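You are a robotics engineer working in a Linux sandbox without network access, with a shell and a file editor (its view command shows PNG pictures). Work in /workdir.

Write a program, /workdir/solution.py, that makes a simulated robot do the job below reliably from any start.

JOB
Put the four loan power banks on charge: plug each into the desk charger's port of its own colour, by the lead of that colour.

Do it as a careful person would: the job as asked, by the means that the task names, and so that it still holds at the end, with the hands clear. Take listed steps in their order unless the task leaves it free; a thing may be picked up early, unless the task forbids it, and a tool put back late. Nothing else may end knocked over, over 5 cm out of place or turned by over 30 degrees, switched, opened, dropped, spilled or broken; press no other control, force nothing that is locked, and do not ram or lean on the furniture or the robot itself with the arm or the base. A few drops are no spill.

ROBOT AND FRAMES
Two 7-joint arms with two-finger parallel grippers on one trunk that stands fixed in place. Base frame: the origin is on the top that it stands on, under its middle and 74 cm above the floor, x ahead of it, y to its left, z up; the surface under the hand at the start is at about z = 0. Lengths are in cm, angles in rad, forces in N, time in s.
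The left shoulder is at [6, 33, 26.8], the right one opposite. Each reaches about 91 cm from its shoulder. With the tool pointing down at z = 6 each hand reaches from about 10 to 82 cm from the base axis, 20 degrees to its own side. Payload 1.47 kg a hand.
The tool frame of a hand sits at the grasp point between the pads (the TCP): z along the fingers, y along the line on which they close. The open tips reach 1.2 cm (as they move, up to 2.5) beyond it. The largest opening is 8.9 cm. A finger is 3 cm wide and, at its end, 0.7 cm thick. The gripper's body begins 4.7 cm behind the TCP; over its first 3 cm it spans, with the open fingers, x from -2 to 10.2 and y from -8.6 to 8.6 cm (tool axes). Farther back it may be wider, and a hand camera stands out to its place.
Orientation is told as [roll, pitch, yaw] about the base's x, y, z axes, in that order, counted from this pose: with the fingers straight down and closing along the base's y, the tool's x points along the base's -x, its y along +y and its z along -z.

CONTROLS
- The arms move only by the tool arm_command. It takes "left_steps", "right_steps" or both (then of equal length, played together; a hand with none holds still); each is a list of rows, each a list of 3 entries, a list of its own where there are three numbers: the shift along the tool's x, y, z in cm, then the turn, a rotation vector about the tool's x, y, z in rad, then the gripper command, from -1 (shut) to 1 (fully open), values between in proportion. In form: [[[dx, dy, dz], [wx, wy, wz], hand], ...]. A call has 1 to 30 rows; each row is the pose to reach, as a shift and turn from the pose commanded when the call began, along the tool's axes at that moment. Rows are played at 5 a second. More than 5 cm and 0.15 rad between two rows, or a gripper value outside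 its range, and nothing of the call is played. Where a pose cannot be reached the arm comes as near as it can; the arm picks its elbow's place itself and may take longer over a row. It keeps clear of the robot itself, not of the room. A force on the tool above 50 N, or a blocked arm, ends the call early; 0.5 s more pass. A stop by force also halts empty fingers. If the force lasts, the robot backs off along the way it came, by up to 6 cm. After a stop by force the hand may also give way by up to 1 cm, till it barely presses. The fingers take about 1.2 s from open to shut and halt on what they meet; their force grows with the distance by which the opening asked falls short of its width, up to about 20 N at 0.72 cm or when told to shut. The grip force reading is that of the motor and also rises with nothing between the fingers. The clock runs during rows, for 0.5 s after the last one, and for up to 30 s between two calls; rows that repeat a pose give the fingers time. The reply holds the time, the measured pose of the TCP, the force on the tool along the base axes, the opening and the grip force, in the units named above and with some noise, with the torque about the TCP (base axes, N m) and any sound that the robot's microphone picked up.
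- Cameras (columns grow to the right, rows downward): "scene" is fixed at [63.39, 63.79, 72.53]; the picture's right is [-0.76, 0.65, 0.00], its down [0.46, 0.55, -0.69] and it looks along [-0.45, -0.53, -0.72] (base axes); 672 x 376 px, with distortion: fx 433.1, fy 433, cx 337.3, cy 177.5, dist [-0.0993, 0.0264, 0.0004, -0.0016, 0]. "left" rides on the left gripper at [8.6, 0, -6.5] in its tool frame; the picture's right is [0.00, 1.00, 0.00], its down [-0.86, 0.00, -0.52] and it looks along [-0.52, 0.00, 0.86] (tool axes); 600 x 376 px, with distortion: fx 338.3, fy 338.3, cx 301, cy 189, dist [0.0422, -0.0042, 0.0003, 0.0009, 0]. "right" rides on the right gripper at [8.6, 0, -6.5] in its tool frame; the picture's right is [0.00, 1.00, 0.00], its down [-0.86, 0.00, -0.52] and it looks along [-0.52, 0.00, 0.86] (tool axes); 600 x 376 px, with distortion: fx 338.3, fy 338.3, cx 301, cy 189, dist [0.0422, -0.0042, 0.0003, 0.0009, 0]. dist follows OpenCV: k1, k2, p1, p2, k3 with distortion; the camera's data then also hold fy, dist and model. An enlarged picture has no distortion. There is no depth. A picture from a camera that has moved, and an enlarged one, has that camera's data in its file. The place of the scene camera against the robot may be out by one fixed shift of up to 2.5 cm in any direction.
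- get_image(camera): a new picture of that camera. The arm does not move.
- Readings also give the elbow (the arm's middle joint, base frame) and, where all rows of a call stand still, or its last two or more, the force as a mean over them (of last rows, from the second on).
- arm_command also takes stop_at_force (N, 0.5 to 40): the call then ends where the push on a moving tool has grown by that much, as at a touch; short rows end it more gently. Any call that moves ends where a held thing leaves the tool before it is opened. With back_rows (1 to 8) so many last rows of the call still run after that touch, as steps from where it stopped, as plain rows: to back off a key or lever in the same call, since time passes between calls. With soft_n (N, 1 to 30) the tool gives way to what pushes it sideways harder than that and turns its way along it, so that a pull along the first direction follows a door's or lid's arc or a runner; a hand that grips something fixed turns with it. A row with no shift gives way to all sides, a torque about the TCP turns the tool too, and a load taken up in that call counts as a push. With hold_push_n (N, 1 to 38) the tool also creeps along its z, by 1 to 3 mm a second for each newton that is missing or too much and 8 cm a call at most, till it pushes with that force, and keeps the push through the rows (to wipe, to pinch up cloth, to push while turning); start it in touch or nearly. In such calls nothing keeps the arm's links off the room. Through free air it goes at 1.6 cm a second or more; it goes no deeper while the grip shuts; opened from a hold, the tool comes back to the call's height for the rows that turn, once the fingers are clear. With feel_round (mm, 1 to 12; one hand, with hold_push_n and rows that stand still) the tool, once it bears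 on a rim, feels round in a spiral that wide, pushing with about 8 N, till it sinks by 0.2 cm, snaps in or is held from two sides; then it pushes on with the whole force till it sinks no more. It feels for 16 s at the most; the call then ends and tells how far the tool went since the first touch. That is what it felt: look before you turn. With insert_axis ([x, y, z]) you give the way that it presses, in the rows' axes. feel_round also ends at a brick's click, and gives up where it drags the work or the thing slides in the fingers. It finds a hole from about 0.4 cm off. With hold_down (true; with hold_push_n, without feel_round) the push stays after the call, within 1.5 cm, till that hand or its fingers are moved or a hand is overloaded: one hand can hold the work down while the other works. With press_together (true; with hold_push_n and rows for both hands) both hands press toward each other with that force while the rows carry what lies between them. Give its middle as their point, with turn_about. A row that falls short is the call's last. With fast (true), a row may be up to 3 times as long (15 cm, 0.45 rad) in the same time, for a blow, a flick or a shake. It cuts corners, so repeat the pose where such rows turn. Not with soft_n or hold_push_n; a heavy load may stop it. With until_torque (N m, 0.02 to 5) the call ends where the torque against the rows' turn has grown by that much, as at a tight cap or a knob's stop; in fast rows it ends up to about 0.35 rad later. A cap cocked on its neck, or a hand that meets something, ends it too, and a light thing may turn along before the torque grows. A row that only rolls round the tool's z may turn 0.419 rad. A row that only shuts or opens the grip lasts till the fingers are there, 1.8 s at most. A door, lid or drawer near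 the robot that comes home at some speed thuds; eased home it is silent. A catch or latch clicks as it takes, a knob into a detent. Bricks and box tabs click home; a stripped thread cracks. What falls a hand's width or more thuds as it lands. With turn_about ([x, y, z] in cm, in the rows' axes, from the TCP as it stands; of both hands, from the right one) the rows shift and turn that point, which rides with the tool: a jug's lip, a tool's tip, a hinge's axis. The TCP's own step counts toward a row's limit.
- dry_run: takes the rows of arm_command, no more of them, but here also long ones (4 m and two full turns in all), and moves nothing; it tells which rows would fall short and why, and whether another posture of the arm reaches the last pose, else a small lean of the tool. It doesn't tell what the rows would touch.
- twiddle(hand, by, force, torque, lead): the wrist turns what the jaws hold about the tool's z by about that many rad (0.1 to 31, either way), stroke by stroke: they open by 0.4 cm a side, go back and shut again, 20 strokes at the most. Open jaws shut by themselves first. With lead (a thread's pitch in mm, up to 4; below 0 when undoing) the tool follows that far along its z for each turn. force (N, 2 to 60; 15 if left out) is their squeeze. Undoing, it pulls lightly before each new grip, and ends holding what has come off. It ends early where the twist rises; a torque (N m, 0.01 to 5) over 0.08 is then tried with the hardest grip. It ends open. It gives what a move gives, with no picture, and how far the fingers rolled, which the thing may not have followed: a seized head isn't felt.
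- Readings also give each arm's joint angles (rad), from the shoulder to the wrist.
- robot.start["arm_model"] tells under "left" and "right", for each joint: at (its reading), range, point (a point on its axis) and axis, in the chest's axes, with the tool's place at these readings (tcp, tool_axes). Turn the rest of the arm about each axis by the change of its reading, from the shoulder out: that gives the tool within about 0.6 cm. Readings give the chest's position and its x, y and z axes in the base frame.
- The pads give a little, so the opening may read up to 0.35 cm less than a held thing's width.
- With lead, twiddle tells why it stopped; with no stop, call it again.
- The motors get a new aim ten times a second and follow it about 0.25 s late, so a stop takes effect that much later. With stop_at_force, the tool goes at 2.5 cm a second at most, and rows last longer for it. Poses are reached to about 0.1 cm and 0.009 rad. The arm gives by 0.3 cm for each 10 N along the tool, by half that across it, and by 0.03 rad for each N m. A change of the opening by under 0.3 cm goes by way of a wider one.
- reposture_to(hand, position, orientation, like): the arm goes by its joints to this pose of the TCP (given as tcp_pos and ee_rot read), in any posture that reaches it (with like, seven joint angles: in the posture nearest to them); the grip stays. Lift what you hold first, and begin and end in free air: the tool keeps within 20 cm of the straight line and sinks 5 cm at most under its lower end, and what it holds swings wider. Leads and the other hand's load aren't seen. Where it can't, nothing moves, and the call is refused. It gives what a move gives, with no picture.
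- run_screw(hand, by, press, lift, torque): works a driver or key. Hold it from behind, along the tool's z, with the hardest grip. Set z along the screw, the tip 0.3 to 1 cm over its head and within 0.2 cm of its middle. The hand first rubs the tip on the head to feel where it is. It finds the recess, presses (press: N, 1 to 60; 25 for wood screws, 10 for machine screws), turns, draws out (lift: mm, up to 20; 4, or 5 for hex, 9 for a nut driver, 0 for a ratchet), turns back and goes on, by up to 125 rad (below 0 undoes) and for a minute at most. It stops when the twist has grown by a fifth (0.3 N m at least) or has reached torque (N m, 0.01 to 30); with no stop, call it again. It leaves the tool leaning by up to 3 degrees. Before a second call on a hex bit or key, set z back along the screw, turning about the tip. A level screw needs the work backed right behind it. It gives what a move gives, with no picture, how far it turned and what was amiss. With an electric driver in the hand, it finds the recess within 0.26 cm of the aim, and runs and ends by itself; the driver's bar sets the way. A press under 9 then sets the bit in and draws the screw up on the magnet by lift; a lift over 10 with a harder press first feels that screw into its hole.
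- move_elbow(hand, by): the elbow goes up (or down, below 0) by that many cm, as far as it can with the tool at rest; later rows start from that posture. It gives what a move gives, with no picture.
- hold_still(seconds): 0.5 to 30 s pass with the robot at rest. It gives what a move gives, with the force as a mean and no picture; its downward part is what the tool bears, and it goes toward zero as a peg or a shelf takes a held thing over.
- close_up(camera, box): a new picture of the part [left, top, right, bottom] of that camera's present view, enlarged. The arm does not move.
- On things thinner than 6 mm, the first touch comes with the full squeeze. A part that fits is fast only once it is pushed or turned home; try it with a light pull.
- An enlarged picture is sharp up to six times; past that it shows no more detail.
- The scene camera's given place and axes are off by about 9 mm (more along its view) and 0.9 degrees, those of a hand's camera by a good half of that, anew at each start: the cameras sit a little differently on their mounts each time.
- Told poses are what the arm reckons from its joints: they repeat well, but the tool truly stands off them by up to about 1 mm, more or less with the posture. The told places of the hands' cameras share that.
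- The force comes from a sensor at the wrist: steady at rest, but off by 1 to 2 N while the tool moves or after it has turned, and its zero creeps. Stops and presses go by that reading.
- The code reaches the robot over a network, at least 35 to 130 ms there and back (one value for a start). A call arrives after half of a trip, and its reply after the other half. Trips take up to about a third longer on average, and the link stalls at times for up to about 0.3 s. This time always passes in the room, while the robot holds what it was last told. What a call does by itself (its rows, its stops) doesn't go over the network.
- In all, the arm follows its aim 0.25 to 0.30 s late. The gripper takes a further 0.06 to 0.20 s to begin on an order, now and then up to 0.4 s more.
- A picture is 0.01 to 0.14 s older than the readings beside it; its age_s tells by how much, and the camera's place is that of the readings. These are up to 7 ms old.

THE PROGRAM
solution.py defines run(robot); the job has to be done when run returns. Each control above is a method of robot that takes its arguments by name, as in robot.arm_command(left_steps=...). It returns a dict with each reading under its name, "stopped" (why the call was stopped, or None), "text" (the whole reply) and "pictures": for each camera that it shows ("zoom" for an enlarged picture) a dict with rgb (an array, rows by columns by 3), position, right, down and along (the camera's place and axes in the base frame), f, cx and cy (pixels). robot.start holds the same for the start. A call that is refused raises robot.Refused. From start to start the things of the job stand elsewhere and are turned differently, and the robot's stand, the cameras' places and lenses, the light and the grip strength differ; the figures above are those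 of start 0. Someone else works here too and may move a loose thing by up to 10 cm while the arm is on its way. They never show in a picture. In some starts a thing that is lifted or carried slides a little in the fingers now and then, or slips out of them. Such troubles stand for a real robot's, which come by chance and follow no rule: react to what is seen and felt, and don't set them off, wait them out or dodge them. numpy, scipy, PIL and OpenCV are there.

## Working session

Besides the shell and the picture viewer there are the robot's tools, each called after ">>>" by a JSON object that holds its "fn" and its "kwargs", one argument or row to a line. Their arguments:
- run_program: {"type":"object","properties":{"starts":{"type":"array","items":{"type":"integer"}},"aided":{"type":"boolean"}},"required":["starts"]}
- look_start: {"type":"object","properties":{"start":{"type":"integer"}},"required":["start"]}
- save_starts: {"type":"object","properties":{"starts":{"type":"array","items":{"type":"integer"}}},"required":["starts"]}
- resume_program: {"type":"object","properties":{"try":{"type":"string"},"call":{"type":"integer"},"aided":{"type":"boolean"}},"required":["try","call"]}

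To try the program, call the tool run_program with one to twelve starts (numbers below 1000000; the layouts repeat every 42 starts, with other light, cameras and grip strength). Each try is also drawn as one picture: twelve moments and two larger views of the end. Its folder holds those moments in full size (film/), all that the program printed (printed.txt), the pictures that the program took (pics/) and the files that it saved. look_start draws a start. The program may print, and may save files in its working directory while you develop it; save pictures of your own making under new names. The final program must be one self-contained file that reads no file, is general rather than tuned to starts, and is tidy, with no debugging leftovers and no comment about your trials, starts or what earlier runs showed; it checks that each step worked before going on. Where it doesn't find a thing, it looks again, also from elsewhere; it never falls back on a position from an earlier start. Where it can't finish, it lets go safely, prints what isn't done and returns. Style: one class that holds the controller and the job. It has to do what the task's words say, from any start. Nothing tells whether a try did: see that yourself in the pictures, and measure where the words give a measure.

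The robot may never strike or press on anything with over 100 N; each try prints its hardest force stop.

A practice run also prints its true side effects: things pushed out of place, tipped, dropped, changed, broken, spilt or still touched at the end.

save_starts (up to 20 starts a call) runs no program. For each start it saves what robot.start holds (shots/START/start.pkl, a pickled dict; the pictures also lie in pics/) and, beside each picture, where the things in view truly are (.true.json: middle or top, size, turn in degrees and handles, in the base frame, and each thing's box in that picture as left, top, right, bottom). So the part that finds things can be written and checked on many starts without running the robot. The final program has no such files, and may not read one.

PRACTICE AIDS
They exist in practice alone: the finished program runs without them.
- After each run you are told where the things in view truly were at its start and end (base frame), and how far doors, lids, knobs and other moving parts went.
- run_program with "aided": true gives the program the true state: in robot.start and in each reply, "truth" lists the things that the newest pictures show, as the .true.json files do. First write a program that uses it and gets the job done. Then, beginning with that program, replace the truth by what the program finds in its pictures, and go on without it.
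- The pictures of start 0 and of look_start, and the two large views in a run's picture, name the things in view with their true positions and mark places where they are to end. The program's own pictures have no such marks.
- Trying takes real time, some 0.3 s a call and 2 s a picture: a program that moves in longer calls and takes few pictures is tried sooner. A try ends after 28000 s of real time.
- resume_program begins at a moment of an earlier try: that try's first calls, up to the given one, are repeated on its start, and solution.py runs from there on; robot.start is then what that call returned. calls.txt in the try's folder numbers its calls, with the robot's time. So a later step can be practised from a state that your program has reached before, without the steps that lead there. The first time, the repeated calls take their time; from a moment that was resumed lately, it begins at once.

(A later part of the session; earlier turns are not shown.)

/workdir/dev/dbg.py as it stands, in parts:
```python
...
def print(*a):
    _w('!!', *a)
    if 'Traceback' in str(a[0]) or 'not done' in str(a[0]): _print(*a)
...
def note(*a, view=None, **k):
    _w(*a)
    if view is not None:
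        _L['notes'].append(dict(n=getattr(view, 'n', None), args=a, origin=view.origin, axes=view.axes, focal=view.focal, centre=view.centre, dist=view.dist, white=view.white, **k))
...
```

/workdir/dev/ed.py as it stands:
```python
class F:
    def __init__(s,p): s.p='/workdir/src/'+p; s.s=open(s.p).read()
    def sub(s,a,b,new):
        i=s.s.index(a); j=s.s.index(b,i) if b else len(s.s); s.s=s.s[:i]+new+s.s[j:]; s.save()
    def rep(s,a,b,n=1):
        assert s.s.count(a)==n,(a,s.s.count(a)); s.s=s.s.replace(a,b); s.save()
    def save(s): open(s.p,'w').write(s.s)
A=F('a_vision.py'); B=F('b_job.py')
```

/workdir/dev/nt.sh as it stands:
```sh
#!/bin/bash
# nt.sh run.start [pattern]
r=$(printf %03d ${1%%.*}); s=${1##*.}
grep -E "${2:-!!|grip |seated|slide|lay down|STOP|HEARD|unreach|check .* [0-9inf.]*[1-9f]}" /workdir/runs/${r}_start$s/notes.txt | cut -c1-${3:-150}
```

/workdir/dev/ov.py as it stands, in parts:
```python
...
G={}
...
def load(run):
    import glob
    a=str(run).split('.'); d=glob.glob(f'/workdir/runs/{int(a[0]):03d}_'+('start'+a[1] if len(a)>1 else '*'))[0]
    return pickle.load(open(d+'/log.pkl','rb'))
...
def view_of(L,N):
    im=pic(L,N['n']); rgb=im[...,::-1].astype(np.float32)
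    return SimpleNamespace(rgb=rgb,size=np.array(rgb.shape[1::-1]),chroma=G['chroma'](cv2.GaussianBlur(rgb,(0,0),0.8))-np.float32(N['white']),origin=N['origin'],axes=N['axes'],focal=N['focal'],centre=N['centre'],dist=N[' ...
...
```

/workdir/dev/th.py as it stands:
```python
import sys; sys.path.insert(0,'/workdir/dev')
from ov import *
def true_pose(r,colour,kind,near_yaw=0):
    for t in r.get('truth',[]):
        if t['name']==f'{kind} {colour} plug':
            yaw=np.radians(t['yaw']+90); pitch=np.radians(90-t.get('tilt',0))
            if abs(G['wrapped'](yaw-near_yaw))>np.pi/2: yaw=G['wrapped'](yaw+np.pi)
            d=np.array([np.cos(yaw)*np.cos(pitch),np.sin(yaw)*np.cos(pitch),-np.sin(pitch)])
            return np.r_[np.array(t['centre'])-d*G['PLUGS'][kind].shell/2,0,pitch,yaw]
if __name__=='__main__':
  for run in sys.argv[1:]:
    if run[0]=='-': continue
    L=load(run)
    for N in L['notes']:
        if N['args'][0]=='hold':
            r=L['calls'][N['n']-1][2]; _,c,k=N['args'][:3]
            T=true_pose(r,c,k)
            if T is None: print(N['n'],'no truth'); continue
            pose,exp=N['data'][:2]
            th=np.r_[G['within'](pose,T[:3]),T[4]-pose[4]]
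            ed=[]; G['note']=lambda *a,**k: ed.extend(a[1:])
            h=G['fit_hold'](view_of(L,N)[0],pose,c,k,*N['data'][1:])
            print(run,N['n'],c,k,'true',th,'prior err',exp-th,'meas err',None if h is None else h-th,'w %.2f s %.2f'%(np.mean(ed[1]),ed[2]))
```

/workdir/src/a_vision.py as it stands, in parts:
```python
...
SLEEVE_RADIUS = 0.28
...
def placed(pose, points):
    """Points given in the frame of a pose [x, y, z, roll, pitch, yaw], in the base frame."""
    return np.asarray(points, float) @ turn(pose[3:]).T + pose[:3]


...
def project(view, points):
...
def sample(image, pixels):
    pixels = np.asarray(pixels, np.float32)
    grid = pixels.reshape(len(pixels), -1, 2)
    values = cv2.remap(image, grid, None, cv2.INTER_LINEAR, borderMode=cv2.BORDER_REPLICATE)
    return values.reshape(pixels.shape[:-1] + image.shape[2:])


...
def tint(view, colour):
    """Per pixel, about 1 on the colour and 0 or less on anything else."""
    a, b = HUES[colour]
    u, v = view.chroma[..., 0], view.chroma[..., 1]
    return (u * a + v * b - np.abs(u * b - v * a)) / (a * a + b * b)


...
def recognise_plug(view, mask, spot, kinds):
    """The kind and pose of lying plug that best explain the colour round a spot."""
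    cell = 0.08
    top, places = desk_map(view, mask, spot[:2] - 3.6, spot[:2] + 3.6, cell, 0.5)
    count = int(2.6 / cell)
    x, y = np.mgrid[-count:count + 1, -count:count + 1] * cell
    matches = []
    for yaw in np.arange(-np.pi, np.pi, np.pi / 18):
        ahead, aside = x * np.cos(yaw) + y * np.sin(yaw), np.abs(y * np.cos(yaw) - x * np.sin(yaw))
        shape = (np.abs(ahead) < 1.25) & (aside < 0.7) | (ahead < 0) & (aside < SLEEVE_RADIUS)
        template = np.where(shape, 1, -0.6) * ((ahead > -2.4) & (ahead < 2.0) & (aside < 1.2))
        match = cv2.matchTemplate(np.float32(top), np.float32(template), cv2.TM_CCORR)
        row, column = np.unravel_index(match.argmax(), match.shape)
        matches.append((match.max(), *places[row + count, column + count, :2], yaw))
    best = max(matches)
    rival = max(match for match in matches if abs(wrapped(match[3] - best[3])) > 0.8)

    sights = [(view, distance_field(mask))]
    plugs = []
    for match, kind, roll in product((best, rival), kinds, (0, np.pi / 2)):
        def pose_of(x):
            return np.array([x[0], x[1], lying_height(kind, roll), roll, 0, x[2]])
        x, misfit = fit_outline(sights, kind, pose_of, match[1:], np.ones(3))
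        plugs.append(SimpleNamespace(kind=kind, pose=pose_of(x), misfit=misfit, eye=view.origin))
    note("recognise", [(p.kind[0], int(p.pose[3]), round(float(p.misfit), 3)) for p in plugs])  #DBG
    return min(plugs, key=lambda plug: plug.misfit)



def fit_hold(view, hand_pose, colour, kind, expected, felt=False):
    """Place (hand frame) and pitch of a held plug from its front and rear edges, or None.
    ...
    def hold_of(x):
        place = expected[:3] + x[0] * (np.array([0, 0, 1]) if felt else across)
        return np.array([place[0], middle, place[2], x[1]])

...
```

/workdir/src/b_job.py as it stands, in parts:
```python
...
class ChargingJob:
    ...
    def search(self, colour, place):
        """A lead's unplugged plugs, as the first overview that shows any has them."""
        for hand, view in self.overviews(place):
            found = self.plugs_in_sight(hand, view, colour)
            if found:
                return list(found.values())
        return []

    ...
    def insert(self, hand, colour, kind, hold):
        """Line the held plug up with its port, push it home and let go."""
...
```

```bash
cd /workdir && dev/nt.sh 17.29 '!!|grip |seated|tug|lay down|STOP|HEARD|unreach|no room|picked' 140 | head -70; python3 - <<'E'
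import json,glob,numpy as np
for s in range(42):
    T={}
    for f in glob.glob(f'/workdir/shots/{s}/pics/*.true.json')+glob.glob(f'/workdir/shots/{s}/*.true.json'):
        d=json.load(open(f)); d=d if isinstance(d,list) else d.get('things',d)
        for t in d: T[t['name']]=t
    if s==0: print(list(T)[:40])
    break
E
```

```text
[55 50s] grip red wide left 1.242 0.0 True
[63 58s] picked left [-0.036  0.002  0.005  0.     0.002  0.002] 1.59
[69 68s] seated red wide left (0, 0.07) [-0.019 -0.02  -0.014]
[75 74s] no room 0.0 False
[75 74s] no room 2.2 False
[75 74s] no room -1.25 False
[75 74s] no room -2.4 False
[78 79s] tug red small left [36.035  0.535  2.62   0.     0.     2.755] [39.566  7.128  0.4  ]
[81 85s] picked left [-0.065 -0.045  0.09   0.002 -0.007  0.004] 0.0
[83 88s] !! red lead: the grip missed: the fingers shut to 0.00 cm
[87 94s] no room 0.0 False
[87 94s] no room 2.2 False
[87 94s] no room -1.25 False
[87 94s] no room -2.4 False
[90 99s] tug red small left [35.152  1.851  2.62   0.     0.     2.642] [39.549  7.155  0.4  ]
[93 105s] picked left [-0.002 -0.001  0.     0.001  0.002  0.002] 0.22
[95 108s] lay down 2.097 [26.246 13.444  2.62   0.     0.     2.642] 0.0 6.889 False [  9.064 -11.304  -0.57   -0.002  -0.007   0.007]
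[103 122s] no room 0.0 False
[103 122s] no room 2.2 False
[103 122s] no room -1.25 False
[103 122s] no room -2.4 False
[106 126s] tug red small left [33.432  1.348  2.62   0.     0.     2.412] [39.559  7.18   0.4  ]
[108 130s] HEARD pop
[109 132s] picked left [-0.052 -0.018  0.25   0.005 -0.002  0.   ] 0.0
[111 136s] !! red lead: the grip missed: the fingers shut to 0.00 cm
[114 141s] !! wide red plug: it has come loose
[123 153s] grip red wide left 0.007 0.0 True
[131 162s] picked left [ 0.03  -0.026  0.076 -0.004  0.002  0.007] 1.59
[133 164s] !! red lead: the plug sits badly in the fingers
[135 178s] lay down 5.005 [30.813 30.995  2.65   0.     0.     2.001] 0.0 0.0 True [0. 0. 0. 0. 0. 0.]
[144 190s] no room 0.0 False
[146 194s] grip yellow wide right -1.633 2.2 False
[154 203s] picked right [ 0.011 -0.002  0.02   0.002  0.007 -0.003] 1.59
[156 210s] lay down 1.559 [ 33.049 -37.01    2.65    0.      0.     -1.636] 0.0 0.0 False [0. 0. 0. 0. 0. 0.]
[167 224s] grip yellow wide right -1.639 0.0 True
[175 232s] picked right [-0.043  0.017  0.002 -0.002 -0.002 -0.001] 1.59
[181 245s] seated yellow wide right (0, 0.07) [ 0.02  -0.005 -0.012]
[189 254s] grip yellow small right -1.271 0.0 True
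[197 263s] picked right [ 0.018  0.022  0.03   0.     0.002 -0.001] 1.29
[203 275s] seated yellow small right (0, 0.07) [ 0.209 -0.022 -0.044]
[212 284s] grip green small right -0.629 0.0 True
[220 292s] picked right [-0.035 -0.036 -0.02  -0.002 -0.004  0.002] 1.26
[226 304s] seated green small right (0, 0.07) [ 0.164 -0.014 -0.021]
[234 313s] grip green wide right -1.062 0.0 True
[242 321s] picked right [ 0.008 -0.023  0.    -0.002 -0.005  0.001] 1.59
[248 335s] seated green wide right (0, 0.07) [ 0.142 -0.036 -0.088]
[258 348s] grip blue small left 0.636 0.0 False
[266 356s] picked left [ 0.015 -0.043  0.03  -0.002  0.    -0.005] 1.26
[268 368s] lay down 2.307 [32.308 45.749  2.62   0.     0.     0.621] 0.0 0.0 False [ 0.  0.  0.  0.  0. -0.]
[279 381s] grip blue wide left 0.32 0.0 True
[287 390s] picked left [ 0.052 -0.016  0.01  -0.007 -0.001  0.   ] 1.59
[294 406s] seated blue wide left (0, 0.07) [ 0.112 -0.018 -0.049]
[303 420s] grip blue small right -1.084 0.0 True
[311 429s] picked right [-0.001  0.004 -0.02   0.    -0.002  0.002] 1.29
[317 439s] seated blue small right (0, 0.07) [ 0.163 -0.03  -0.05 ]
[337 462s] grip red wide left 1.419 0.0 True
[345 470s] picked left [ 0.007 -0.073  0.047 -0.002 -0.002  0.005] 1.59
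[352 485s] seated red wide left (0, 0.07) [ 0.075  0.016 -0.101]
[358 491s] no room 0.0 False
[358 491s] no room 2.2 False
[358 491s] no room -1.25 False
[358 491s] no room -2.4 False
[361 495s] tug red small left [32.836  4.839  2.62   0.     0.     2.231] [39.692  7.301  0.4  ]
[364 501s] picked left [-0.066  0.031  0.02  -0.002 -0.004  0.003] 0.22
[366 506s] lay down 8.107 [ 28.521 -10.833   2.62    0.      0.      2.231] 0.0 7.284 False [ 3.065 11.131  0.     0.     0.    -0.01 ]
[374 518s] no room 0.0 False
[374 518s] no room 2.2 False
[374 518s] no room -1.25 False
[374 518s] no room -2.4 True
[378 525s] tug red small right [35.627  3.086  2.62   0.     0.    -2.335] [38.567  5.78   0.4  ]
['blue charging lead', 'wide blue plug', 'small blue plug', 'red charging lead', 'wide red plug', 'small red plug', 'yellow charging lead', 'wide yellow plug', 'small yellow plug', 'green charging lead', 'wide green plug', 'small green plug']
```

```bash
cd /workdir && cat dev/ov.py | head -40; python3 - <<'E'
import json,glob,numpy as np,pickle,sys
sys.path.insert(0,'dev')
from ov import G
out={}
for s in range(42):
    T={}
    for f in glob.glob(f'/workdir/shots/{s}/pics/*.true.json')+glob.glob(f'/workdir/shots/{s}/*.true.json'):
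        d=json.load(open(f)); d=d if isinstance(d,list) else d.get('things',d)
        for t in d: T[t['name']]=t
    st=pickle.load(open(f'shots/{s}/start.pkl','rb'))
    r=None
    for h in ('left','right'):
        r=r or G['find_charger'](G['make_view'](st['pictures'][h],np.zeros(6),G['WHITE']))
    y0=5*round(r[0][1]/5) if r else np.nan
    P={}
    for n,t in T.items():
        if 'plug' in n:
            k,c,_=n.split(); yaw=np.radians(t['yaw']+90); d=np.array([np.cos(yaw),np.sin(yaw),0])
            P[c,k]=np.r_[np.array(t['centre'])-d*G['PLUGS'][k].shell/2,0,0,G['wrapped'](yaw)]
    out[s]=(y0,P)
    print(s,y0,len(P),' '.join('%s%s(%.1f,%.1f,%.1f)'%(c[0],k[0],p[0]-42.5,p[1]-y0,p[5]) for (c,k),p in P.items() if p[0]>31.5 and abs(p[1]-y0)<33))
pickle.dump(out,open('dev/layouts.pkl','wb'))
E
```

```text
"""overlay viewer: ov.py run pattern [out] [cols] [scale] [first:last]"""
import sys,pickle,cv2,numpy as np,re
sys.path.insert(0,'/workdir/dev'); from mont import mont
from types import SimpleNamespace
G={}
exec(open('/workdir/src/a_vision.py').read()+open('/workdir/src/b_job.py').read(),G); G['note']=lambda *a,**k:None
np.set_printoptions(precision=3,suppress=True,linewidth=200)
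def load(run):
    import glob
    a=str(run).split('.'); d=glob.glob(f'/workdir/runs/{int(a[0]):03d}_'+('start'+a[1] if len(a)>1 else '*'))[0]
    return pickle.load(open(d+'/log.pkl','rb'))
def pic(L,n):
    p=list(L['calls'][n-1][2]['pictures'].values())[0]
    return cv2.imdecode(p['rgb'],1)
def view_of(L,N):
    im=pic(L,N['n']); rgb=im[...,::-1].astype(np.float32)
    return SimpleNamespace(rgb=rgb,size=np.array(rgb.shape[1::-1]),chroma=G['chroma'](cv2.GaussianBlur(rgb,(0,0),0.8))-np.float32(N['white']),origin=N['origin'],axes=N['axes'],focal=N['focal'],centre=N['centre'],dist=N['dist'],n=N['n'],white=N['white']),im
def draw_plug(im,v,pose,kind,col=(255,0,255)):
    for p in G['project'](v,G['placed'](pose,G['plug_outline'](v,pose,kind))): cv2.circle(im,tuple(np.round(p).astype(int).tolist()),1,col,-1)
def overlay(L,N):
    v,im=view_of(L,N)
    if 'plug' in N: draw_plug(im,v,*N['plug'])
    for p in N.get('plugs',[]): draw_plug(im,v,*p)
    if 'points' in N:
        for p in G['project'](v,N['points']): cv2.circle(im,tuple(np.round(p).astype(int).tolist()),1,(255,255,0),-1)
    if 'port' in N:
        pose,kind=N['port']; m=G['PLUGS'][kind].mouth
        q=G['project'](v,G['placed'](pose,[(0,a*m[0],b*m[1]) for a,b in((1,1),(1,-1),(-1,-1),(-1,1))]))
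        cv2.polylines(im,[np.round(q).astype(np.int32)],True,(255,0,255),1)
    return im
if __name__=='__main__':
    L=load(sys.argv[1]); pat=sys.argv[2]; a=sys.argv+[None]*5
    Ns=[N for N in L['notes'] if re.search(pat,f"{N['n']} "+' '.join(x for x in N['args'] if isinstance(x,str)))]
    if a[6]: Ns=eval(f'Ns[{a[6]}]')
    mont([overlay(L,N) for N in Ns],int(a[4] or 3),a[3] or '/workdir/v/ov.png',float(a[5] or 0.8),[f"{N['n']} "+' '.join(x for x in N['args'] if isinstance(x,str)) for N in Ns])
    print(len(Ns))
0 0 8 yw(-3.8,-8.8,-1.0) ys(-8.7,-12.4,-1.0)
1 -10 8 rw(-9.7,17.1,1.8) rs(-3.9,18.7,1.8) yw(-3.2,-20.7,-1.9) ys(-8.9,-18.7,-1.9)
2 0 8 rw(-10.4,25.8,1.4) rs(-4.5,25.1,1.4) yw(-5.4,-23.5,-1.5)
3 0 8 rs(-8.1,11.8,1.8) yw(-3.1,-19.9,-1.2) ys(-8.8,-21.5,-1.3)
4 -5 8 rs(-7.2,10.0,2.2) yw(-9.5,-24.9,-1.9) gw(-4.5,-30.8,-0.6)
5 10 8 rs(-7.8,11.6,1.9)
6 5 8 
7 -5 8 
8 0 8 yw(-4.7,-24.8,-1.9) ys(-10.5,-23.2,-1.9)
9 0 8 rs(-6.5,8.7,2.2) yw(-4.8,-26.5,-2.1) ys(-9.9,-23.4,-2.1) gw(0.7,-32.2,0.2)
10 0 8 rs(-10.2,19.0,1.9) yw(-4.3,-7.2,-1.5) ys(-9.6,-9.4,-1.6)
11 10 8 yw(-9.6,-19.8,-2.1)
12 0 8 
13 -5 8 rs(-6.2,10.2,1.5) yw(-7.2,-11.4,-1.5)
14 0 8 bw(-6.1,32.5,-0.5) bs(-9.0,27.2,-0.5) rs(-9.6,8.1,1.2) yw(-11.0,-12.1,-1.6)
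15 -5 8 rs(-8.6,24.5,1.7) gw(-5.8,-28.2,0.2)
16 -10 7 bw(-2.3,32.6,-0.4) bs(-4.5,27.1,-0.4) yw(-9.3,-21.1,-2.2)
17 0 8 rs(-10.2,19.1,1.0)
18 5 8 rs(-9.3,12.4,1.1) gw(-6.6,-30.8,-0.1)
19 10 8 rs(-5.4,20.0,1.5) yw(-9.3,-13.6,-1.8)
20 0 8 rs(-6.5,21.4,1.4) yw(-7.1,-16.1,-1.2) gw(-5.5,-27.8,-0.6) gs(-8.6,-32.9,-0.6)
21 10 8 rs(-7.7,15.9,1.8) yw(-3.0,-8.9,-2.1) ys(-8.2,-5.9,-2.1)
22 5 8 bs(-9.0,32.0,-0.0) rs(-10.4,8.1,2.0) yw(-2.9,-7.5,-1.2) ys(-8.5,-9.7,-1.2)
23 0 8 bs(-9.2,30.1,-0.5) rs(-10.5,17.5,1.9) yw(-4.9,-25.4,-2.0) ys(-10.5,-23.2,-2.0)
24 0 8 rw(-9.9,15.1,1.1) rs(-4.2,12.8,1.2)
25 0 8 rs(-10.9,20.6,1.3) yw(-10.2,-6.8,-1.7) gw(-5.0,-29.7,-0.5)
26 -5 8 rs(-9.6,17.0,1.2) yw(-7.3,-8.1,-1.9)
27 -5 8 rs(-6.7,16.6,2.2)
28 10 8 bw(-11.0,31.7,0.6) bs(-7.3,27.0,0.6) yw(-3.8,-17.8,-1.2) ys(-9.4,-19.9,-1.3)
29 0 8 rw(-8.6,8.9,1.2) rs(-2.9,7.1,1.2) yw(-3.8,-27.3,-1.6) ys(-9.8,-27.0,-1.6)
30 0 8 rs(-8.2,11.9,1.0)
31 -5 8 rw(-8.8,12.5,1.0) rs(-3.6,9.5,1.0) yw(-3.8,-12.8,-2.2) ys(-8.7,-9.3,-2.2)
32 5 8 
33 0 8 rw(-8.8,23.9,1.2) rs(-3.1,22.0,1.2) yw(-2.2,-14.2,-1.7) ys(-8.3,-13.6,-1.7)
34 0 8 rw(-10.4,8.9,2.0) rs(-5.1,11.7,2.0)
35 -5 8 bs(-2.0,32.0,0.2) rs(-7.1,15.7,1.2)
36 0 8 bs(-9.5,32.4,-0.2) yw(-9.8,-21.6,-1.6)
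37 10 8 rw(-9.2,25.3,2.3) rs(-4.6,29.1,2.3) yw(-8.9,-8.4,-1.5) gw(-10.6,-27.3,0.2)
38 5 8 yw(-8.8,-14.3,-1.2)
39 0 8 rw(-8.9,25.5,1.1) rs(-3.6,22.8,1.1) yw(-4.9,-27.9,-1.6) ys(-10.9,-27.9,-1.6)
40 0 8 rs(-11.0,11.8,1.9) yw(-8.6,-12.3,-2.1)
41 -5 8 bs(-10.5,28.8,-0.4) rs(-7.3,16.0,1.0) yw(-2.6,-26.9,-1.9) ys(-8.2,-24.9,-1.9)
```

```bash
cd /workdir && ls runs | tr '\n' ' '; echo; grep -l -i "slide" runs/*/notes.txt; grep -i "slide" runs/*/notes.txt | cut -c1-170 | head -20; grep -n "slide_out" -B12 -A6 src_016/b_job.py | tail -30; for r in 17.22 17.33 17.21 17.31 17.3 17.1; do echo == $r; dev/nt.sh $r '!!|grip (yel|red)|tug|HEARD|no room' 100 | head -14; done
```

```text
002_start1 005_start0 006_start0 007_start0 008_start0 009_start0 010_start0 011_start0 012_start0 013_start0 014_start1 014_start11 014_start3 014_start7 015_start0 016_start1 016_start11 016_start16 016_start28 016_start3 016_start31 016_start7 016_start8 017_start0 017_start1 017_start16 017_start21 017_start22 017_start28 017_start29 017_start3 017_start31 017_start33 017_start4 017_start9 018_start0 
runs/013_start0/notes.txt
runs/014_start1/notes.txt
runs/014_start11/notes.txt
runs/014_start3/notes.txt
runs/014_start7/notes.txt
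runs/016_start1/notes.txt
runs/016_start28/notes.txt
runs/013_start0/notes.txt:[84 102s] slide out
runs/014_start1/notes.txt:[81 111s] slide out
runs/014_start1/notes.txt:[89 126s] slide out
runs/014_start11/notes.txt:[248 372s] slide out
runs/014_start11/notes.txt:[269 414s] slide out
runs/014_start11/notes.txt:[277 433s] slide out
runs/014_start3/notes.txt:[82 104s] slide out
runs/014_start3/notes.txt:[218 338s] slide out
runs/014_start3/notes.txt:[254 416s] slide out
runs/014_start7/notes.txt:[231 249s] slide out
runs/016_start1/notes.txt:[96 110s] slide out
runs/016_start28/notes.txt:[330 420s] slide out
475-
476-    # ------------------------------------------------------------ handling plugs
477-
478:    def slide_out(self, plug):
479-        """Draw a plug away from the rack with the fingertips on its top."""
480-        x, y, _ = within(self.rack, plug.pose[:3])
481-        yaw = self.rack[5] + (0 if x < 0.5 else -np.sign(y) * np.pi / 2)
482-        top = np.r_[plug.pose[:2], 2 * plug.pose[2] + FINGER_REACH, 0, 0, yaw]
483-        for ahead, aside in product(np.arange(1.2, -2, -0.2), (0, -0.8, 0.8, -1.5, 1.5)):
484-            pose = np.r_[placed(top, [ahead, aside, 0]), top[3:]]
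--
639-                return
640-        # The plug that would be dragged the farther goes in first. If that would still
641-        # drag its mate up to the rack, the mate is laid out in the open beforehand.
642-        plug, *mates = sorted(self.search(colour).values(),
643-                              key=lambda plug: -self.drag_length(colour, plug.kind, plug.pose[:3]))
644-        staging = bool(mates) and self.dragged_to_rack(colour, mates[0].kind, mates[0].pose[:3])
645-        plug = mates[0] if staging else plug
646-        grip = self.approach(colour, plug, not staging and not on_edge(plug))
647-        if not grip:
648-            if self.rack_distance(plug.pose[:3]) > 5:
649-                raise RuntimeError("neither hand reaches the plug")
650-            note("slide out")  #DBG
651:            self.slide_out(plug)
652-            return
653-        hand, shift, direct = grip
654-        plug = self.inspect(hand, colour, plug)
655-        hold = self.pick(hand, colour, plug, shift)
656-        if direct:
657-            self.insert(hand, colour, plug.kind, hold)
== 17.22
[57 48s] grip red wide left 2.002 0.0 True
[80 80s] grip red small left 2.002 0.0 True
[89 89s] !! red lead: the left hand did not get through: stopped in row 7 (left hand): the held thin
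[97 101s] grip red small left 1.964 0.0 True
[107 113s] !! red lead: the plug sits badly in the fingers
[119 131s] grip red small left 0.348 0.0 True
[130 147s] !! red lead: the left hand did not get through: out of reach
[141 163s] no room 0.0 False
[141 163s] no room 2.2 False
[141 163s] no room -1.25 False
[143 166s] grip yellow wide right -1.212 -2.4 False
[153 179s] !! yellow lead: the grip missed: the fingers shut to 0.03 cm
[158 182s] no room 0.0 False
[158 182s] no room 2.2 False
== 17.33
[55 48s] grip red wide left 1.222 0.0 True
[76 76s] no room 0.0 False
[76 76s] no room 2.2 False
[78 78s] grip red small left 1.156 -1.25 False
[98 106s] grip red small left 1.626 0.0 True
[119 132s] no room 0.0 False
[119 132s] no room 2.2 False
[119 132s] no room -1.25 False
[119 132s] no room -2.4 False
[122 135s] tug yellow wide right [ 34.627 -11.268   2.62    0.      0.     -1.592] [ 40.343 -14.1   
[136 162s] no room 0.0 False
[136 162s] no room 2.2 False
[136 162s] no room -1.25 False
[136 162s] no room -2.4 False
== 17.21
[56 46s] grip red wide left 1.828 0.0 True
[78 75s] grip red small left 1.823 0.0 True
[99 101s] no room 0.0 False
[99 101s] no room 2.2 False
[99 101s] no room -1.25 False
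[99 101s] no room -2.4 False
[103 106s] tug yellow wide left [32.259  5.739  2.62   0.     0.     0.835] [39.566  1.066  0.45 ]
[108 115s] !! yellow lead: the grip missed: the fingers shut to 0.00 cm
[113 120s] no room 0.0 False
[113 120s] no room 2.2 False
[113 120s] no room -1.25 False
[113 120s] no room -2.4 False
[117 125s] tug yellow wide left [31.149  4.508  2.62   0.     0.     0.846] [39.562  1.069  0.45 ]
[134 158s] grip yellow wide left -0.408 0.0 True
== 17.31
[58 48s] grip red wide left 1.031 0.0 True
[80 75s] grip red small left 1.034 0.0 True
[101 100s] no room 0.0 False
[103 105s] grip yellow wide right -2.206 2.2 False
[112 116s] !! yellow lead: the right hand did not get through: stopped in row 5 (right hand): the he
[119 124s] no room 0.0 False
[121 128s] grip yellow wide right -2.149 2.2 False
[142 158s] grip yellow wide right -2.167 0.0 True
[163 191s] grip yellow wide right -1.668 0.0 True
[186 220s] grip yellow small right -1.792 0.0 True
[209 258s] grip yellow small left 1.762 0.0 True
[229 284s] no room 0.0 True
[231 286s] grip yellow wide right -1.202 2.2 False
[251 325s] grip yellow wide right -2.841 0.0 True
== 17.3
[55 54s] grip red wide left 1.79 0.0 True
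[77 85s] grip red small left 1.778 0.0 True
[106 122s] no room 0.0 False
[106 122s] no room 2.2 False
[106 122s] no room -1.25 False
[108 125s] grip yellow wide right -1.218 -2.4 False
[129 157s] grip yellow wide right -1.209 0.0 True
[151 186s] grip yellow small right -1.235 0.0 True
[295 392s] !! all four power banks are on charge
== 17.1
[53 55s] grip red wide left 1.828 0.0 True
[75 86s] grip red small left 1.521 0.0 True
[96 112s] no room 0.0 False
[96 112s] no room 2.2 False
[96 112s] no room -1.25 False
[96 112s] no room -2.4 False
[99 116s] tug yellow wide right [ 34.514 -26.511   2.62    0.      0.     -1.871] [ 39.362 -30.613  
[113 144s] no room 0.0 False
[113 144s] no room 2.2 False
[113 144s] no room -1.25 False
[113 144s] no room -2.4 False
[116 151s] tug yellow wide right [ 37.578 -11.367   2.62    0.      0.     -4.111] [ 39.089 -30.399 
[134 189s] grip yellow wide right -1.075 0.0 True
[157 220s] grip yellow small left -1.546 0.0 True
```

```bash
cd /workdir && grep -n "^def fit_hold" -A32 src_016/a_vision.py; cat dev/tv.py; python3 dev/th.py 16.1 16.11 16.16 16.28 16.3 16.31 16.7 16.8 17.0 17.1 17.16 17.21 17.22 17.28 17.29 17.3 17.31 17.33 17.4 17.9 > v/th_new.txt; cat > dev/thsum.py <<'E'
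import sys,re,numpy as np
for f in sys.argv[1:]:
    E=[];bad=[]
    for l in open(f):
        m=re.search(r'meas err \[(.*?)\]',l)
        if not m: bad.append(l[:30].strip()+' none'); continue
        e=np.array(m.group(1).split(),float); E.append(e)
        if abs(e[1])>0.1 or abs(e[2])>0.2 or abs(e[3])>0.08 or abs(e[0])>0.3: bad.append(' '.join(l.split()[:4])+str(e.round(2)))
    E=np.array(E); print(f,len(E),'med',np.median(E,0).round(3),'mad',(1.48*np.median(abs(E-np.median(E,0)),0)).round(3)); print('\n'.join(bad))
E
python3 dev/thsum.py v/th_old.txt v/th_new.txt
```

```text
458:def fit_hold(view, hand_pose, colour, kind, expected, felt=False):
459-    """Place (hand frame) and pitch of a held plug from its front and rear edges, or None.
460-
461-    One camera cannot tell how far away the plug is: that is kept as expected or,
462-    if the plug's forward place was felt, follows from it.
463-    """
464-    cell = 0.01
465-    half = PLUGS[kind].half
466-    eye = within(hand_pose, view.origin)
467-    ray = unit((expected[:3] - eye) * [1, 0, 1])
468-    across = np.cross(ray, [0, 1, 0])
469-    forward, sideways = np.arange(-2.2, 2.2, cell), np.arange(-1.2, 1.2, cell)
470-    plane = expected[:3] * [1, 0, 1] + forward[:, None, None] * across + sideways[:, None] * [0, 1, 0]
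471-    image = np.clip(sample(tint(view, colour), project(view, placed(hand_pose, plane))), 0, 1)
472-
473-    def borders(places, rising, falling, least, most):
474-        rise, fall = (np.convolve(profile, np.repeat([1, 0, -1], [6, 1, 6]) / 6, "valid")
475-                      for profile in (rising, -falling))
476-        places = places[6:-6]
477-        span = places - places[:, None]
478-        strength = np.outer(rise.clip(0), fall.clip(0)) * ((span > least) & (span < most))
479-        return places[list(np.unravel_index(strength.argmax(), strength.shape))], strength.max()
480-
481-    shoulders = image[:, np.abs(np.abs(sideways) - half[1] + 0.17) < 0.04].mean(1)
482-    ends, strength = borders(forward, shoulders, image[:, np.abs(sideways) < 0.35].mean(1),
483-                             half[0], 2.2 * half[0])
484-    sleeve = image[np.abs(forward - ends[0] + 0.15) < 0.1].mean(0)
485-    flanks, _ = borders(sideways, sleeve, sleeve, 1.4 * SLEEVE_RADIUS, 2.6 * SLEEVE_RADIUS)
486-    note("edges", ends, flanks, strength)  #DBG
487-    if strength < 0.08:
488-        return None
489-
490-    def hold_of(x):
import sys; sys.path.insert(0,'/workdir/dev')
from ov import *
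ims=[];nm=[]
for a in sys.argv[1:]:
    run,n=a.split(':'); L=load(run)
    N=[N for N in L['notes'] if N['n']==int(n)][0]
    v,im=view_of(L,N)
    t=np.clip(G['tint'](v,N['args'][1]),0,1.2)/1.2*255
    ims+=[cv2.convertScaleAbs(overlay(L,N),alpha=1.8)[:,130:470],cv2.cvtColor(t.astype(np.uint8),8)[:,130:470]]; nm+=[a,'']
mont(ims,6,'/workdir/v/t.png',0.7,nm)
v/th_old.txt 153 med [ 0.068  0.027 -0.069  0.023] mad [0.12  0.059 0.092 0.018]
16.1 118 yellow wide[ 0.02  0.16 -0.09  0.03]
16.1 140 yellow small[ 0.05  0.16 -0.09  0.03]
16.11 82 red wide[-0.09  0.15 -0.03  0.04]
16.11 176 green small[ 0.09  0.1  -0.1   0.06]
16.16 174 green wide[ 0.11  0.05 -0.29  0.01]
16.28 177 green small[-0.1   0.01  0.23  0.06]
16.3 324 blue small[ 0.49  0.05  0.02 -0.33]
16.3 332 blue small[ 0.07 -0.09  0.33  0.04]
16.3 481 green small[ 0.37  0.04 -0.3  -0.  ]
16.3 503 green wide[ 0.17  0.04 -0.3  -0.01]
16.7 224 blue wide[ 0.16  0.02 -0.23  0.02]
17.1 144 yellow wide[ 0.17  0.17 -0.04  0.03]
17.1 232 green wide[-0.    0.1  -0.04  0.06]
17.1 254 green small[ 0.29  0.13 -0.14  0.04]
17.1 323 blue small[ 0.18  0.14 -0.09  0.04]
17.16 134 yellow small[-0.04  0.1  -0.06  0.03]
17.21 66 red wide[ 0.07  0.17 -0.04  0.04]
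17.21 144 yellow wide[ 0.09  0.14 -0.02  0.03]
17.21 191 green small[ 0.24 -0.11 -0.21  0.01]
17.21 213 green wide[ 0.21 -0.08 -0.3  -0.01]
17.21 259 blue wide[ 0.19  0.16 -0.08  0.04]
17.21 282 blue small[ 0.18  0.11 -0.01  0.06]
17.22 107 red small[ 0.19 -0.07  0.04 -0.44]
17.22 228 yellow small[ 0.03 -0.12 -0.22  0.02]
17.22 251 green small[-0.07 -0.07 -0.23  0.03]
17.22 296 blue wide[ 0.02 -0.11 -0.05  0.04]
17.29 133 red wide[-0.1   0.12  0.09  0.01]
17.29 290 blue wide[ 0.04  0.1  -0.01  0.03]
17.29 425 red small[ 0.22  0.05  0.15 -0.44]
17.3 94 red small[-0.14 -0.02  0.27  0.05]
17.3 139 yellow wide[ 0.09  0.07 -0.24  0.02]
17.3 161 yellow small[ 0.08  0.12 -0.23  0.02]
17.3 207 green wide[ 0.21  0.13 -0.28 -0.  ]
17.33 173 yellow wide[ 0.12  0.12 -0.05  0.03]
17.33 196 yellow small[ 0.27 -0.12  0.16  0.4 ]
17.33 354 blue small[ 0.25  0.12 -0.22 -0.01]
17.4 111 yellow wide[ 0.23 -0.01 -0.26  0.  ]
17.4 133 yellow small[ 0.25 -0.08 -0.22  0.02]
17.4 157 green small[ 0.26 -0.04 -0.27  0.01]
17.4 270 blue small[ 0.27 -0.07 -0.37  0.  ]
17.4 293 blue small[ 0.32  0.    0.24 -0.76]
17.9 110 yellow wide[-0.01 -0.16 -0.07  0.04]
17.9 132 yellow small[ 0.09 -0.12 -0.06  0.02]
17.9 198 green wide[ 0.04 -0.12 -0.11  0.02]
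v/th_new.txt 153 med [ 0.061  0.036 -0.072  0.022] mad [0.118 0.092 0.092 0.019]
16.1 63 red wide[-0.06 -0.11 -0.14  0.  ]
16.1 118 yellow wide[ 0.02  0.17 -0.1   0.03]
16.1 140 yellow small[ 0.05  0.14 -0.09  0.02]
16.1 201 green wide[ 0.1   0.12 -0.04  0.02]
16.1 272 blue small[ 0.06  0.17 -0.02  0.03]
16.11 82 red wide[-0.09  0.17 -0.03  0.04]
16.11 153 yellow small[-0.02 -0.11  0.1   0.03]
16.11 176 green small[ 0.09  0.2  -0.1   0.04]
16.11 198 green wide[ 0.09  0.11 -0.14  0.04]
16.16 132 yellow small[-0.06  0.15 -0.1   0.04]
16.16 174 green wide[ 0.11  0.05 -0.29  0.  ]
16.16 196 green small[-0.09  0.17 -0.08  0.04]
16.16 263 blue small[ 0.15  0.1  -0.18  0.02]
16.28 111 yellow wide[ 0.08  0.11 -0.03  0.02]
16.28 134 yellow small[ 0.14  0.07 -0.2   0.02]
16.28 177 green small[-0.1   0.11  0.23  0.06]
16.3 66 red wide[ 0.1   0.13 -0.03  0.02]
16.3 324 blue small[ 0.48 -0.15  0.   -0.37]
16.3 332 blue small[0.07 0.02 0.33 0.08]
16.3 481 green small[ 0.37  0.09 -0.3  -0.  ]
16.3 503 green wide[ 0.17  0.04 -0.3  -0.01]
16.7 159 green small[ 0.09  0.13 -0.07  0.03]
16.7 224 blue wide[ 0.16  0.   -0.24  0.02]
16.8 302 blue small[ 0.03 -0.12 -0.09  0.04]
17.1 144 yellow wide[ 0.16  0.2  -0.04  0.02]
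17.1 232 green wide[-0.01  0.13 -0.04  0.04]
17.1 254 green small[ 0.28  0.23 -0.16  0.01]
17.1 323 blue small[ 0.17  0.22 -0.1   0.02]
17.16 134 yellow small[-0.04  0.22 -0.06  0.04]
17.16 200 green small[-0.    0.19 -0.11  0.02]
17.16 346 blue small[ 0.19  0.18 -0.16  0.02]
17.21 66 red wide[ 0.07  0.17 -0.04  0.03]
17.21 88 red small[ 0.01  0.12 -0.    0.03]
17.21 144 yellow wide[ 0.09  0.12 -0.02  0.03]
17.21 191 green small[ 0.23 -0.1  -0.22  0.01]
17.21 213 green wide[ 0.21 -0.09 -0.3  -0.02]
17.21 259 blue wide[ 0.18  0.18 -0.08  0.03]
17.21 282 blue small[ 0.18  0.17 -0.02  0.05]
17.22 107 red small[ 0.19 -0.03  0.03 -0.41]
17.22 228 yellow small[ 0.03 -0.14 -0.22  0.02]
17.22 251 green small[-0.07 -0.15 -0.23  0.04]
17.28 110 yellow wide[ 0.05  0.15 -0.08  0.03]
17.28 201 green wide[-0.02  0.13 -0.    0.04]
17.29 133 red wide[-0.1   0.12  0.08  0.02]
17.29 425 red small[ 0.22  0.02  0.15 -0.44]
17.3 94 red small[-0.14 -0.    0.26  0.05]
17.3 139 yellow wide[ 0.09  0.06 -0.24  0.02]
17.3 161 yellow small[ 0.08  0.21 -0.23  0.03]
17.3 207 green wide[ 0.21  0.1  -0.28 -0.  ]
17.33 173 yellow wide[ 0.11  0.19 -0.06  0.03]
17.33 196 yellow small[ 0.08  0.23 -0.04  0.05]
17.33 263 green small[ 0.13  0.21 -0.14  0.02]
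17.33 354 blue small[ 0.25  0.25 -0.22  0.  ]
17.4 65 red wide[0.01 0.15 0.07 0.06]
17.4 111 yellow wide[ 0.23  0.02 -0.26  0.  ]
17.4 133 yellow small[ 0.24 -0.23 -0.23 -0.01]
17.4 157 green small[ 0.26 -0.06 -0.26  0.02]
17.4 270 blue small[ 0.26 -0.22 -0.38 -0.03]
17.4 293 blue small[ 0.33  0.08  0.25 -0.76]
17.4 335 blue small[0.1  0.14 0.03 0.07]
17.4 342 blue small[0.06 0.12 0.17 0.07]
17.9 110 yellow wide[-0.01 -0.15 -0.07  0.03]
17.9 132 yellow small[ 0.09 -0.22 -0.06  0.02]
17.9 198 green wide[ 0.04 -0.21 -0.1   0.03]
```

```bash
cd /workdir && PYTHONPATH=dev python3 - <<'E'
from ed import *
A.sub("    image = np.clip(sample(tint(view, colour), project(view, placed(hand_pose, plane))), 0, 1)","    def hold_of(x):",'''    image = np.clip(sample(tint(view, colour), project(view, placed(hand_pose, plane))), 0, 1)

    def borders(places, rising, falling, least, most):
        rise, fall = (np.convolve(profile, np.repeat([1, 0, -1], [6, 1, 6]) / 6, "valid")
                      for profile in (rising, -falling))
        places = places[6:-6]
        span = places - places[:, None]
        strength = np.outer(rise.clip(0), fall.clip(0)) * ((span > least) & (span < most))
        return places[list(np.unravel_index(strength.argmax(), strength.shape))], strength.max()

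    body = image[np.abs(forward) < 0.6].mean(0)
    aside = np.abs(sideways - borders(sideways, body, body, 1.85 * half[1], 2.25 * half[1])[0].mean())
    shoulders = image[:, np.abs(aside - half[1] + 0.17) < 0.04].mean(1)
    spine = ndimage.grey_closing(image[:, aside < 0.35].mean(1), 15)
    # Colour that sets in again farther ahead belongs to the rack.
    spine[forward > 0.3] = np.minimum.accumulate(spine[forward > 0.3])
    ends, strength = borders(forward, ndimage.grey_closing(shoulders, 25), spine, half[0], 2.2 * half[0])
    sleeve = image[np.abs(forward - ends[0] + 0.15) < 0.1].mean(0)
    middle = borders(sideways, sleeve, sleeve, 1.4 * SLEEVE_RADIUS, 2.6 * SLEEVE_RADIUS)[0].mean()
    note("edges", ends, middle, strength)  #DBG
    if strength < 0.08:
        return None

''')
A.rep("return min(plugs, key=lambda plug: plug.misfit)\n\n\n\n","return min(plugs, key=lambda plug: plug.misfit)\n\n\n")
E
R="16.1 16.11 16.16 16.28 16.3 16.31 16.7 16.8 17.0 17.1 17.16 17.21 17.22 17.28 17.29 17.3 17.31 17.33 17.4 17.9"
python3 dev/th.py $R > v/th_new.txt; sed -i 's/abs(e\[1\])>0.1 or abs(e\[2\])>0.2/abs(e[1])>0.17 or abs(e[2])>0.3/' dev/thsum.py; python3 dev/thsum.py v/th_new.txt; grep -E "^(16.3 324|17.22 107|17.29 425|17.33 196|17.4 293) " v/th_new.txt
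```

```text
v/th_new.txt 150 med [ 0.061  0.03  -0.072  0.022] mad [0.115 0.071 0.09  0.018]
16.1 118 yellow wide[ 0.02  0.19 -0.1   0.03]
16.3 324 blue small true [ 0.6 none
16.3 332 blue small true [ 0.3 none
16.3 481 green small[ 0.37  0.04 -0.3  -0.  ]
16.3 503 green wide[ 0.17  0.04 -0.3  -0.01]
17.1 144 yellow wide[ 0.16  0.2  -0.04  0.02]
17.1 167 yellow small true [ 0 none
17.1 254 green small[ 0.28  0.19 -0.16  0.01]
17.21 213 green wide[ 0.21 -0.09 -0.3  -0.02]
17.22 107 red small[ 0.19 -0.07  0.04 -0.44]
17.29 425 red small[ 0.22  0.05  0.15 -0.44]
17.33 173 yellow wide[ 0.11  0.21 -0.06  0.03]
17.33 354 blue small[ 0.25  0.18 -0.22 -0.01]
17.4 270 blue small[ 0.25 -0.08 -0.39 -0.05]
16.3 324 blue small true [ 0.616 -0.034 -1.952  0.147] prior err [ 0.219  0.034 -0.253  0.106] meas err None w 0.01 s 0.04
17.22 107 red small true [ 0.723  0.045 -2.5    0.012] prior err [ 0.148 -0.045 -0.008 -0.018] meas err [ 0.193 -0.07   0.035 -0.442] w -0.02 s 0.44
17.29 425 red small true [ 0.781  0.03  -2.081  0.26 ] prior err [ 0.013 -0.03  -0.07   0.001] meas err [ 0.218  0.05   0.154 -0.436] w 0.08 s 0.36
17.33 196 yellow small true [ 0.846  0.042 -2.297 -0.007] prior err [ 0.004 -0.042 -0.116  0.038] meas err [ 0.082  0.148 -0.035  0.044] w 0.19 s 0.28
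17.4 293 blue small true [ 0.759  0.013 -2.253  0.115] prior err [ 0.145 -0.013  0.051  0.067] meas err [0.124 0.002 0.028 0.054] w 0.02 s 0.31
```

```bash
cd /workdir && python3 dev/tv.py 16.3:324 17.1:167 17.22:107 17.29:425 17.33:173 17.1:254
```

```text
(no output)
```

View /workdir/v/t.png

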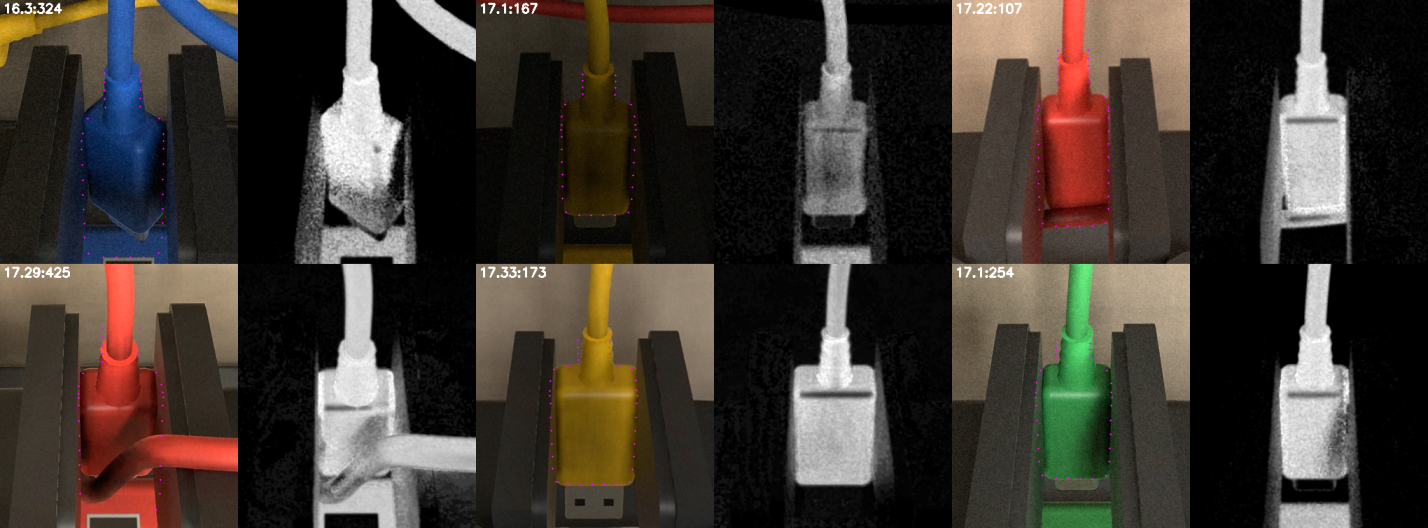

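```bash
cd /workdir && PYTHONPATH=dev python3 - <<'E'
from ed import *
A.rep("    spine[forward > 0.3] = np.minimum.accumulate(spine[forward > 0.3])\n","    spine[np.cumsum((forward > 0.3) & (spine < 0.1)) > 0] = 0\n")
A.rep("    spine = ndimage.grey_closing(image[:, aside < 0.35].mean(1), 15)\n","    spine = image[:, aside < 0.35].mean(1)\n")
A.rep("ndimage.grey_closing(shoulders, 25), spine, half[0], 2.2 * half[0])","*ndimage.grey_closing([shoulders, spine], (1, 25)), half[0], 2.2 * half[0])")
E
R="16.1 16.11 16.16 16.28 16.3 16.31 16.7 16.8 17.0 17.1 17.16 17.21 17.22 17.28 17.29 17.3 17.31 17.33 17.4 17.9"
python3 dev/th.py $R > v/th_new.txt; python3 dev/thsum.py v/th_new.txt; sed -n 488,500p src_016/a_vision.py; grep -hE "^(17.33 173|17.1 254|17.33 354|17.9 110) " v/th_old.txt v/th_new.txt
```

```text
v/th_new.txt 152 med [ 0.062  0.03  -0.072  0.022] mad [0.117 0.067 0.09  0.018]
16.1 118 yellow wide[ 0.02  0.19 -0.09  0.02]
16.3 324 blue small[ 0.48  0.04  0.   -0.37]
16.3 332 blue small true [ 0.3 none
16.3 481 green small[ 0.37  0.04 -0.3  -0.  ]
16.3 503 green wide[ 0.17  0.04 -0.3  -0.01]
17.1 144 yellow wide[ 0.16  0.2  -0.04  0.02]
17.1 254 green small[ 0.28  0.19 -0.16  0.  ]
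17.21 213 green wide[ 0.21 -0.09 -0.3  -0.02]
17.22 107 red small[ 0.19 -0.07  0.04 -0.44]
17.29 425 red small[ 0.22  0.05  0.15 -0.44]
17.33 173 yellow wide[ 0.11  0.21 -0.06  0.03]
17.33 354 blue small[ 0.25  0.18 -0.22 -0.01]
17.4 270 blue small[ 0.25 -0.08 -0.39 -0.05]
        return None

    def hold_of(x):
        place = expected[:3] + x[0] * (np.array([0, 0, 1]) if felt else across)
        return np.array([place[0], np.clip(flanks.mean(), -0.08, 0.08), place[2], x[1]])

    def errors(x):
        corner = turn([0, x[1], 0]) @ ((half - ROUNDING) * [1, 0, 1]) + ROUNDING * across
        sight = hold_of(x)[:3] + [-corner, corner] - eye
        return sight @ across / (sight @ ray) * ((expected[:3] - eye) @ ray) - ends

    return hold_of(least_squares(errors, np.zeros(2)).x)

17.1 254 green small true [ 0.558 -0.053 -2.165  0.003] prior err [ 0.272  0.053 -0.169  0.036] meas err [ 0.294  0.133 -0.142  0.04 ] w 0.64 s 0.28
17.33 173 yellow wide true [ 0.676 -0.039 -2.221  0.002] prior err [ 0.032  0.039 -0.138 -0.003] meas err [ 0.116  0.119 -0.052  0.034] w 0.61 s 0.28
17.33 354 blue small true [ 0.57  -0.04  -2.267 -0.026] prior err [ 0.24   0.04  -0.228  0.033] meas err [ 0.253  0.12  -0.215 -0.008] w 0.61 s 0.28
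17.9 110 yellow wide true [ 0.743  0.092 -2.184 -0.   ] prior err [ 0.035 -0.092 -0.023  0.019] meas err [-0.006 -0.162 -0.068  0.04 ] w 0.62 s 0.37
17.1 254 green small true [ 0.558 -0.053 -2.165  0.003] prior err [ 0.272  0.053 -0.169  0.036] meas err [ 0.284  0.188 -0.155  0.003] w 0.14 s 0.49
17.33 173 yellow wide true [ 0.676 -0.039 -2.221  0.002] prior err [ 0.032  0.039 -0.138 -0.003] meas err [ 0.112  0.214 -0.056  0.026] w 0.18 s 0.46
17.33 354 blue small true [ 0.57  -0.04  -2.267 -0.026] prior err [ 0.24   0.04  -0.228  0.033] meas err [ 0.253  0.185 -0.215 -0.008] w 0.15 s 0.50
17.9 110 yellow wide true [ 0.743  0.092 -2.184 -0.   ] prior err [ 0.035 -0.092 -0.023  0.019] meas err [-0.01  -0.162 -0.072  0.033] w -0.07 s 0.40
```

```bash
cd /workdir && cat > dev/t4.py <<'E'
import sys; sys.path.insert(0,'/workdir/dev')
from th import *
PY={('blue','wide'):-5.1,('green','wide'):-1.7,('red','wide'):1.7,('yellow','wide'):5.1,('green','small'):-23.5,('blue','small'):-14.5,('yellow','small'):14.5,('red','small'):23.5}
R=[]
for run in sys.argv[1:]:
    L=load(run); h=None
    for N in L['notes']:
        if N['args'][0]=='hold':
            r=L['calls'][N['n']-1][2]; _,c,k=N['args'][:3]; T=true_pose(r,c,k); pose,exp=N['data'][:2]
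            h=G['fit_hold'](view_of(L,N)[0],pose,c,k,*N['data'][1:])
            if T is None or h is None: h=None; continue
            th=G['within'](pose,T[:3])
        if N['args'][0]=='port' and h is not None and N['args'][3] is not None:
            p=N['port'][0]; y=p[1]-PY[c,k]; ep=y-5*round(y/5)
            R.append((h[1],th[1],ep)); 
R=np.array(R)
for cl in (0,0.05,0.08,0.12,0.2,0.3):
    for g in (0.7,1):
        e=g*np.clip(R[:,0],-cl,cl)-R[:,1]-R[:,2]; print(cl,g,e.mean().round(3),e.std().round(3),np.abs(e).max().round(3))
E
R="16.1 16.11 16.16 16.28 16.3 16.31 16.7 16.8 17.0 17.1 17.16 17.21 17.22 17.28 17.29 17.3 17.31 17.33 17.4 17.9"; python3 dev/t4.py $R
```

```text
0 0.7 -0.028 0.053 0.156
0 1 -0.028 0.053 0.156
0.05 0.7 -0.017 0.043 0.121
0.05 1 -0.013 0.043 0.111
0.08 0.7 -0.012 0.041 0.117
0.08 1 -0.006 0.045 0.141
0.12 0.7 -0.007 0.04 0.134
0.12 1 0.002 0.049 0.166
0.2 0.7 -0.005 0.041 0.134
0.2 1 0.005 0.051 0.166
0.3 0.7 -0.005 0.041 0.134
0.3 1 0.005 0.051 0.166
```

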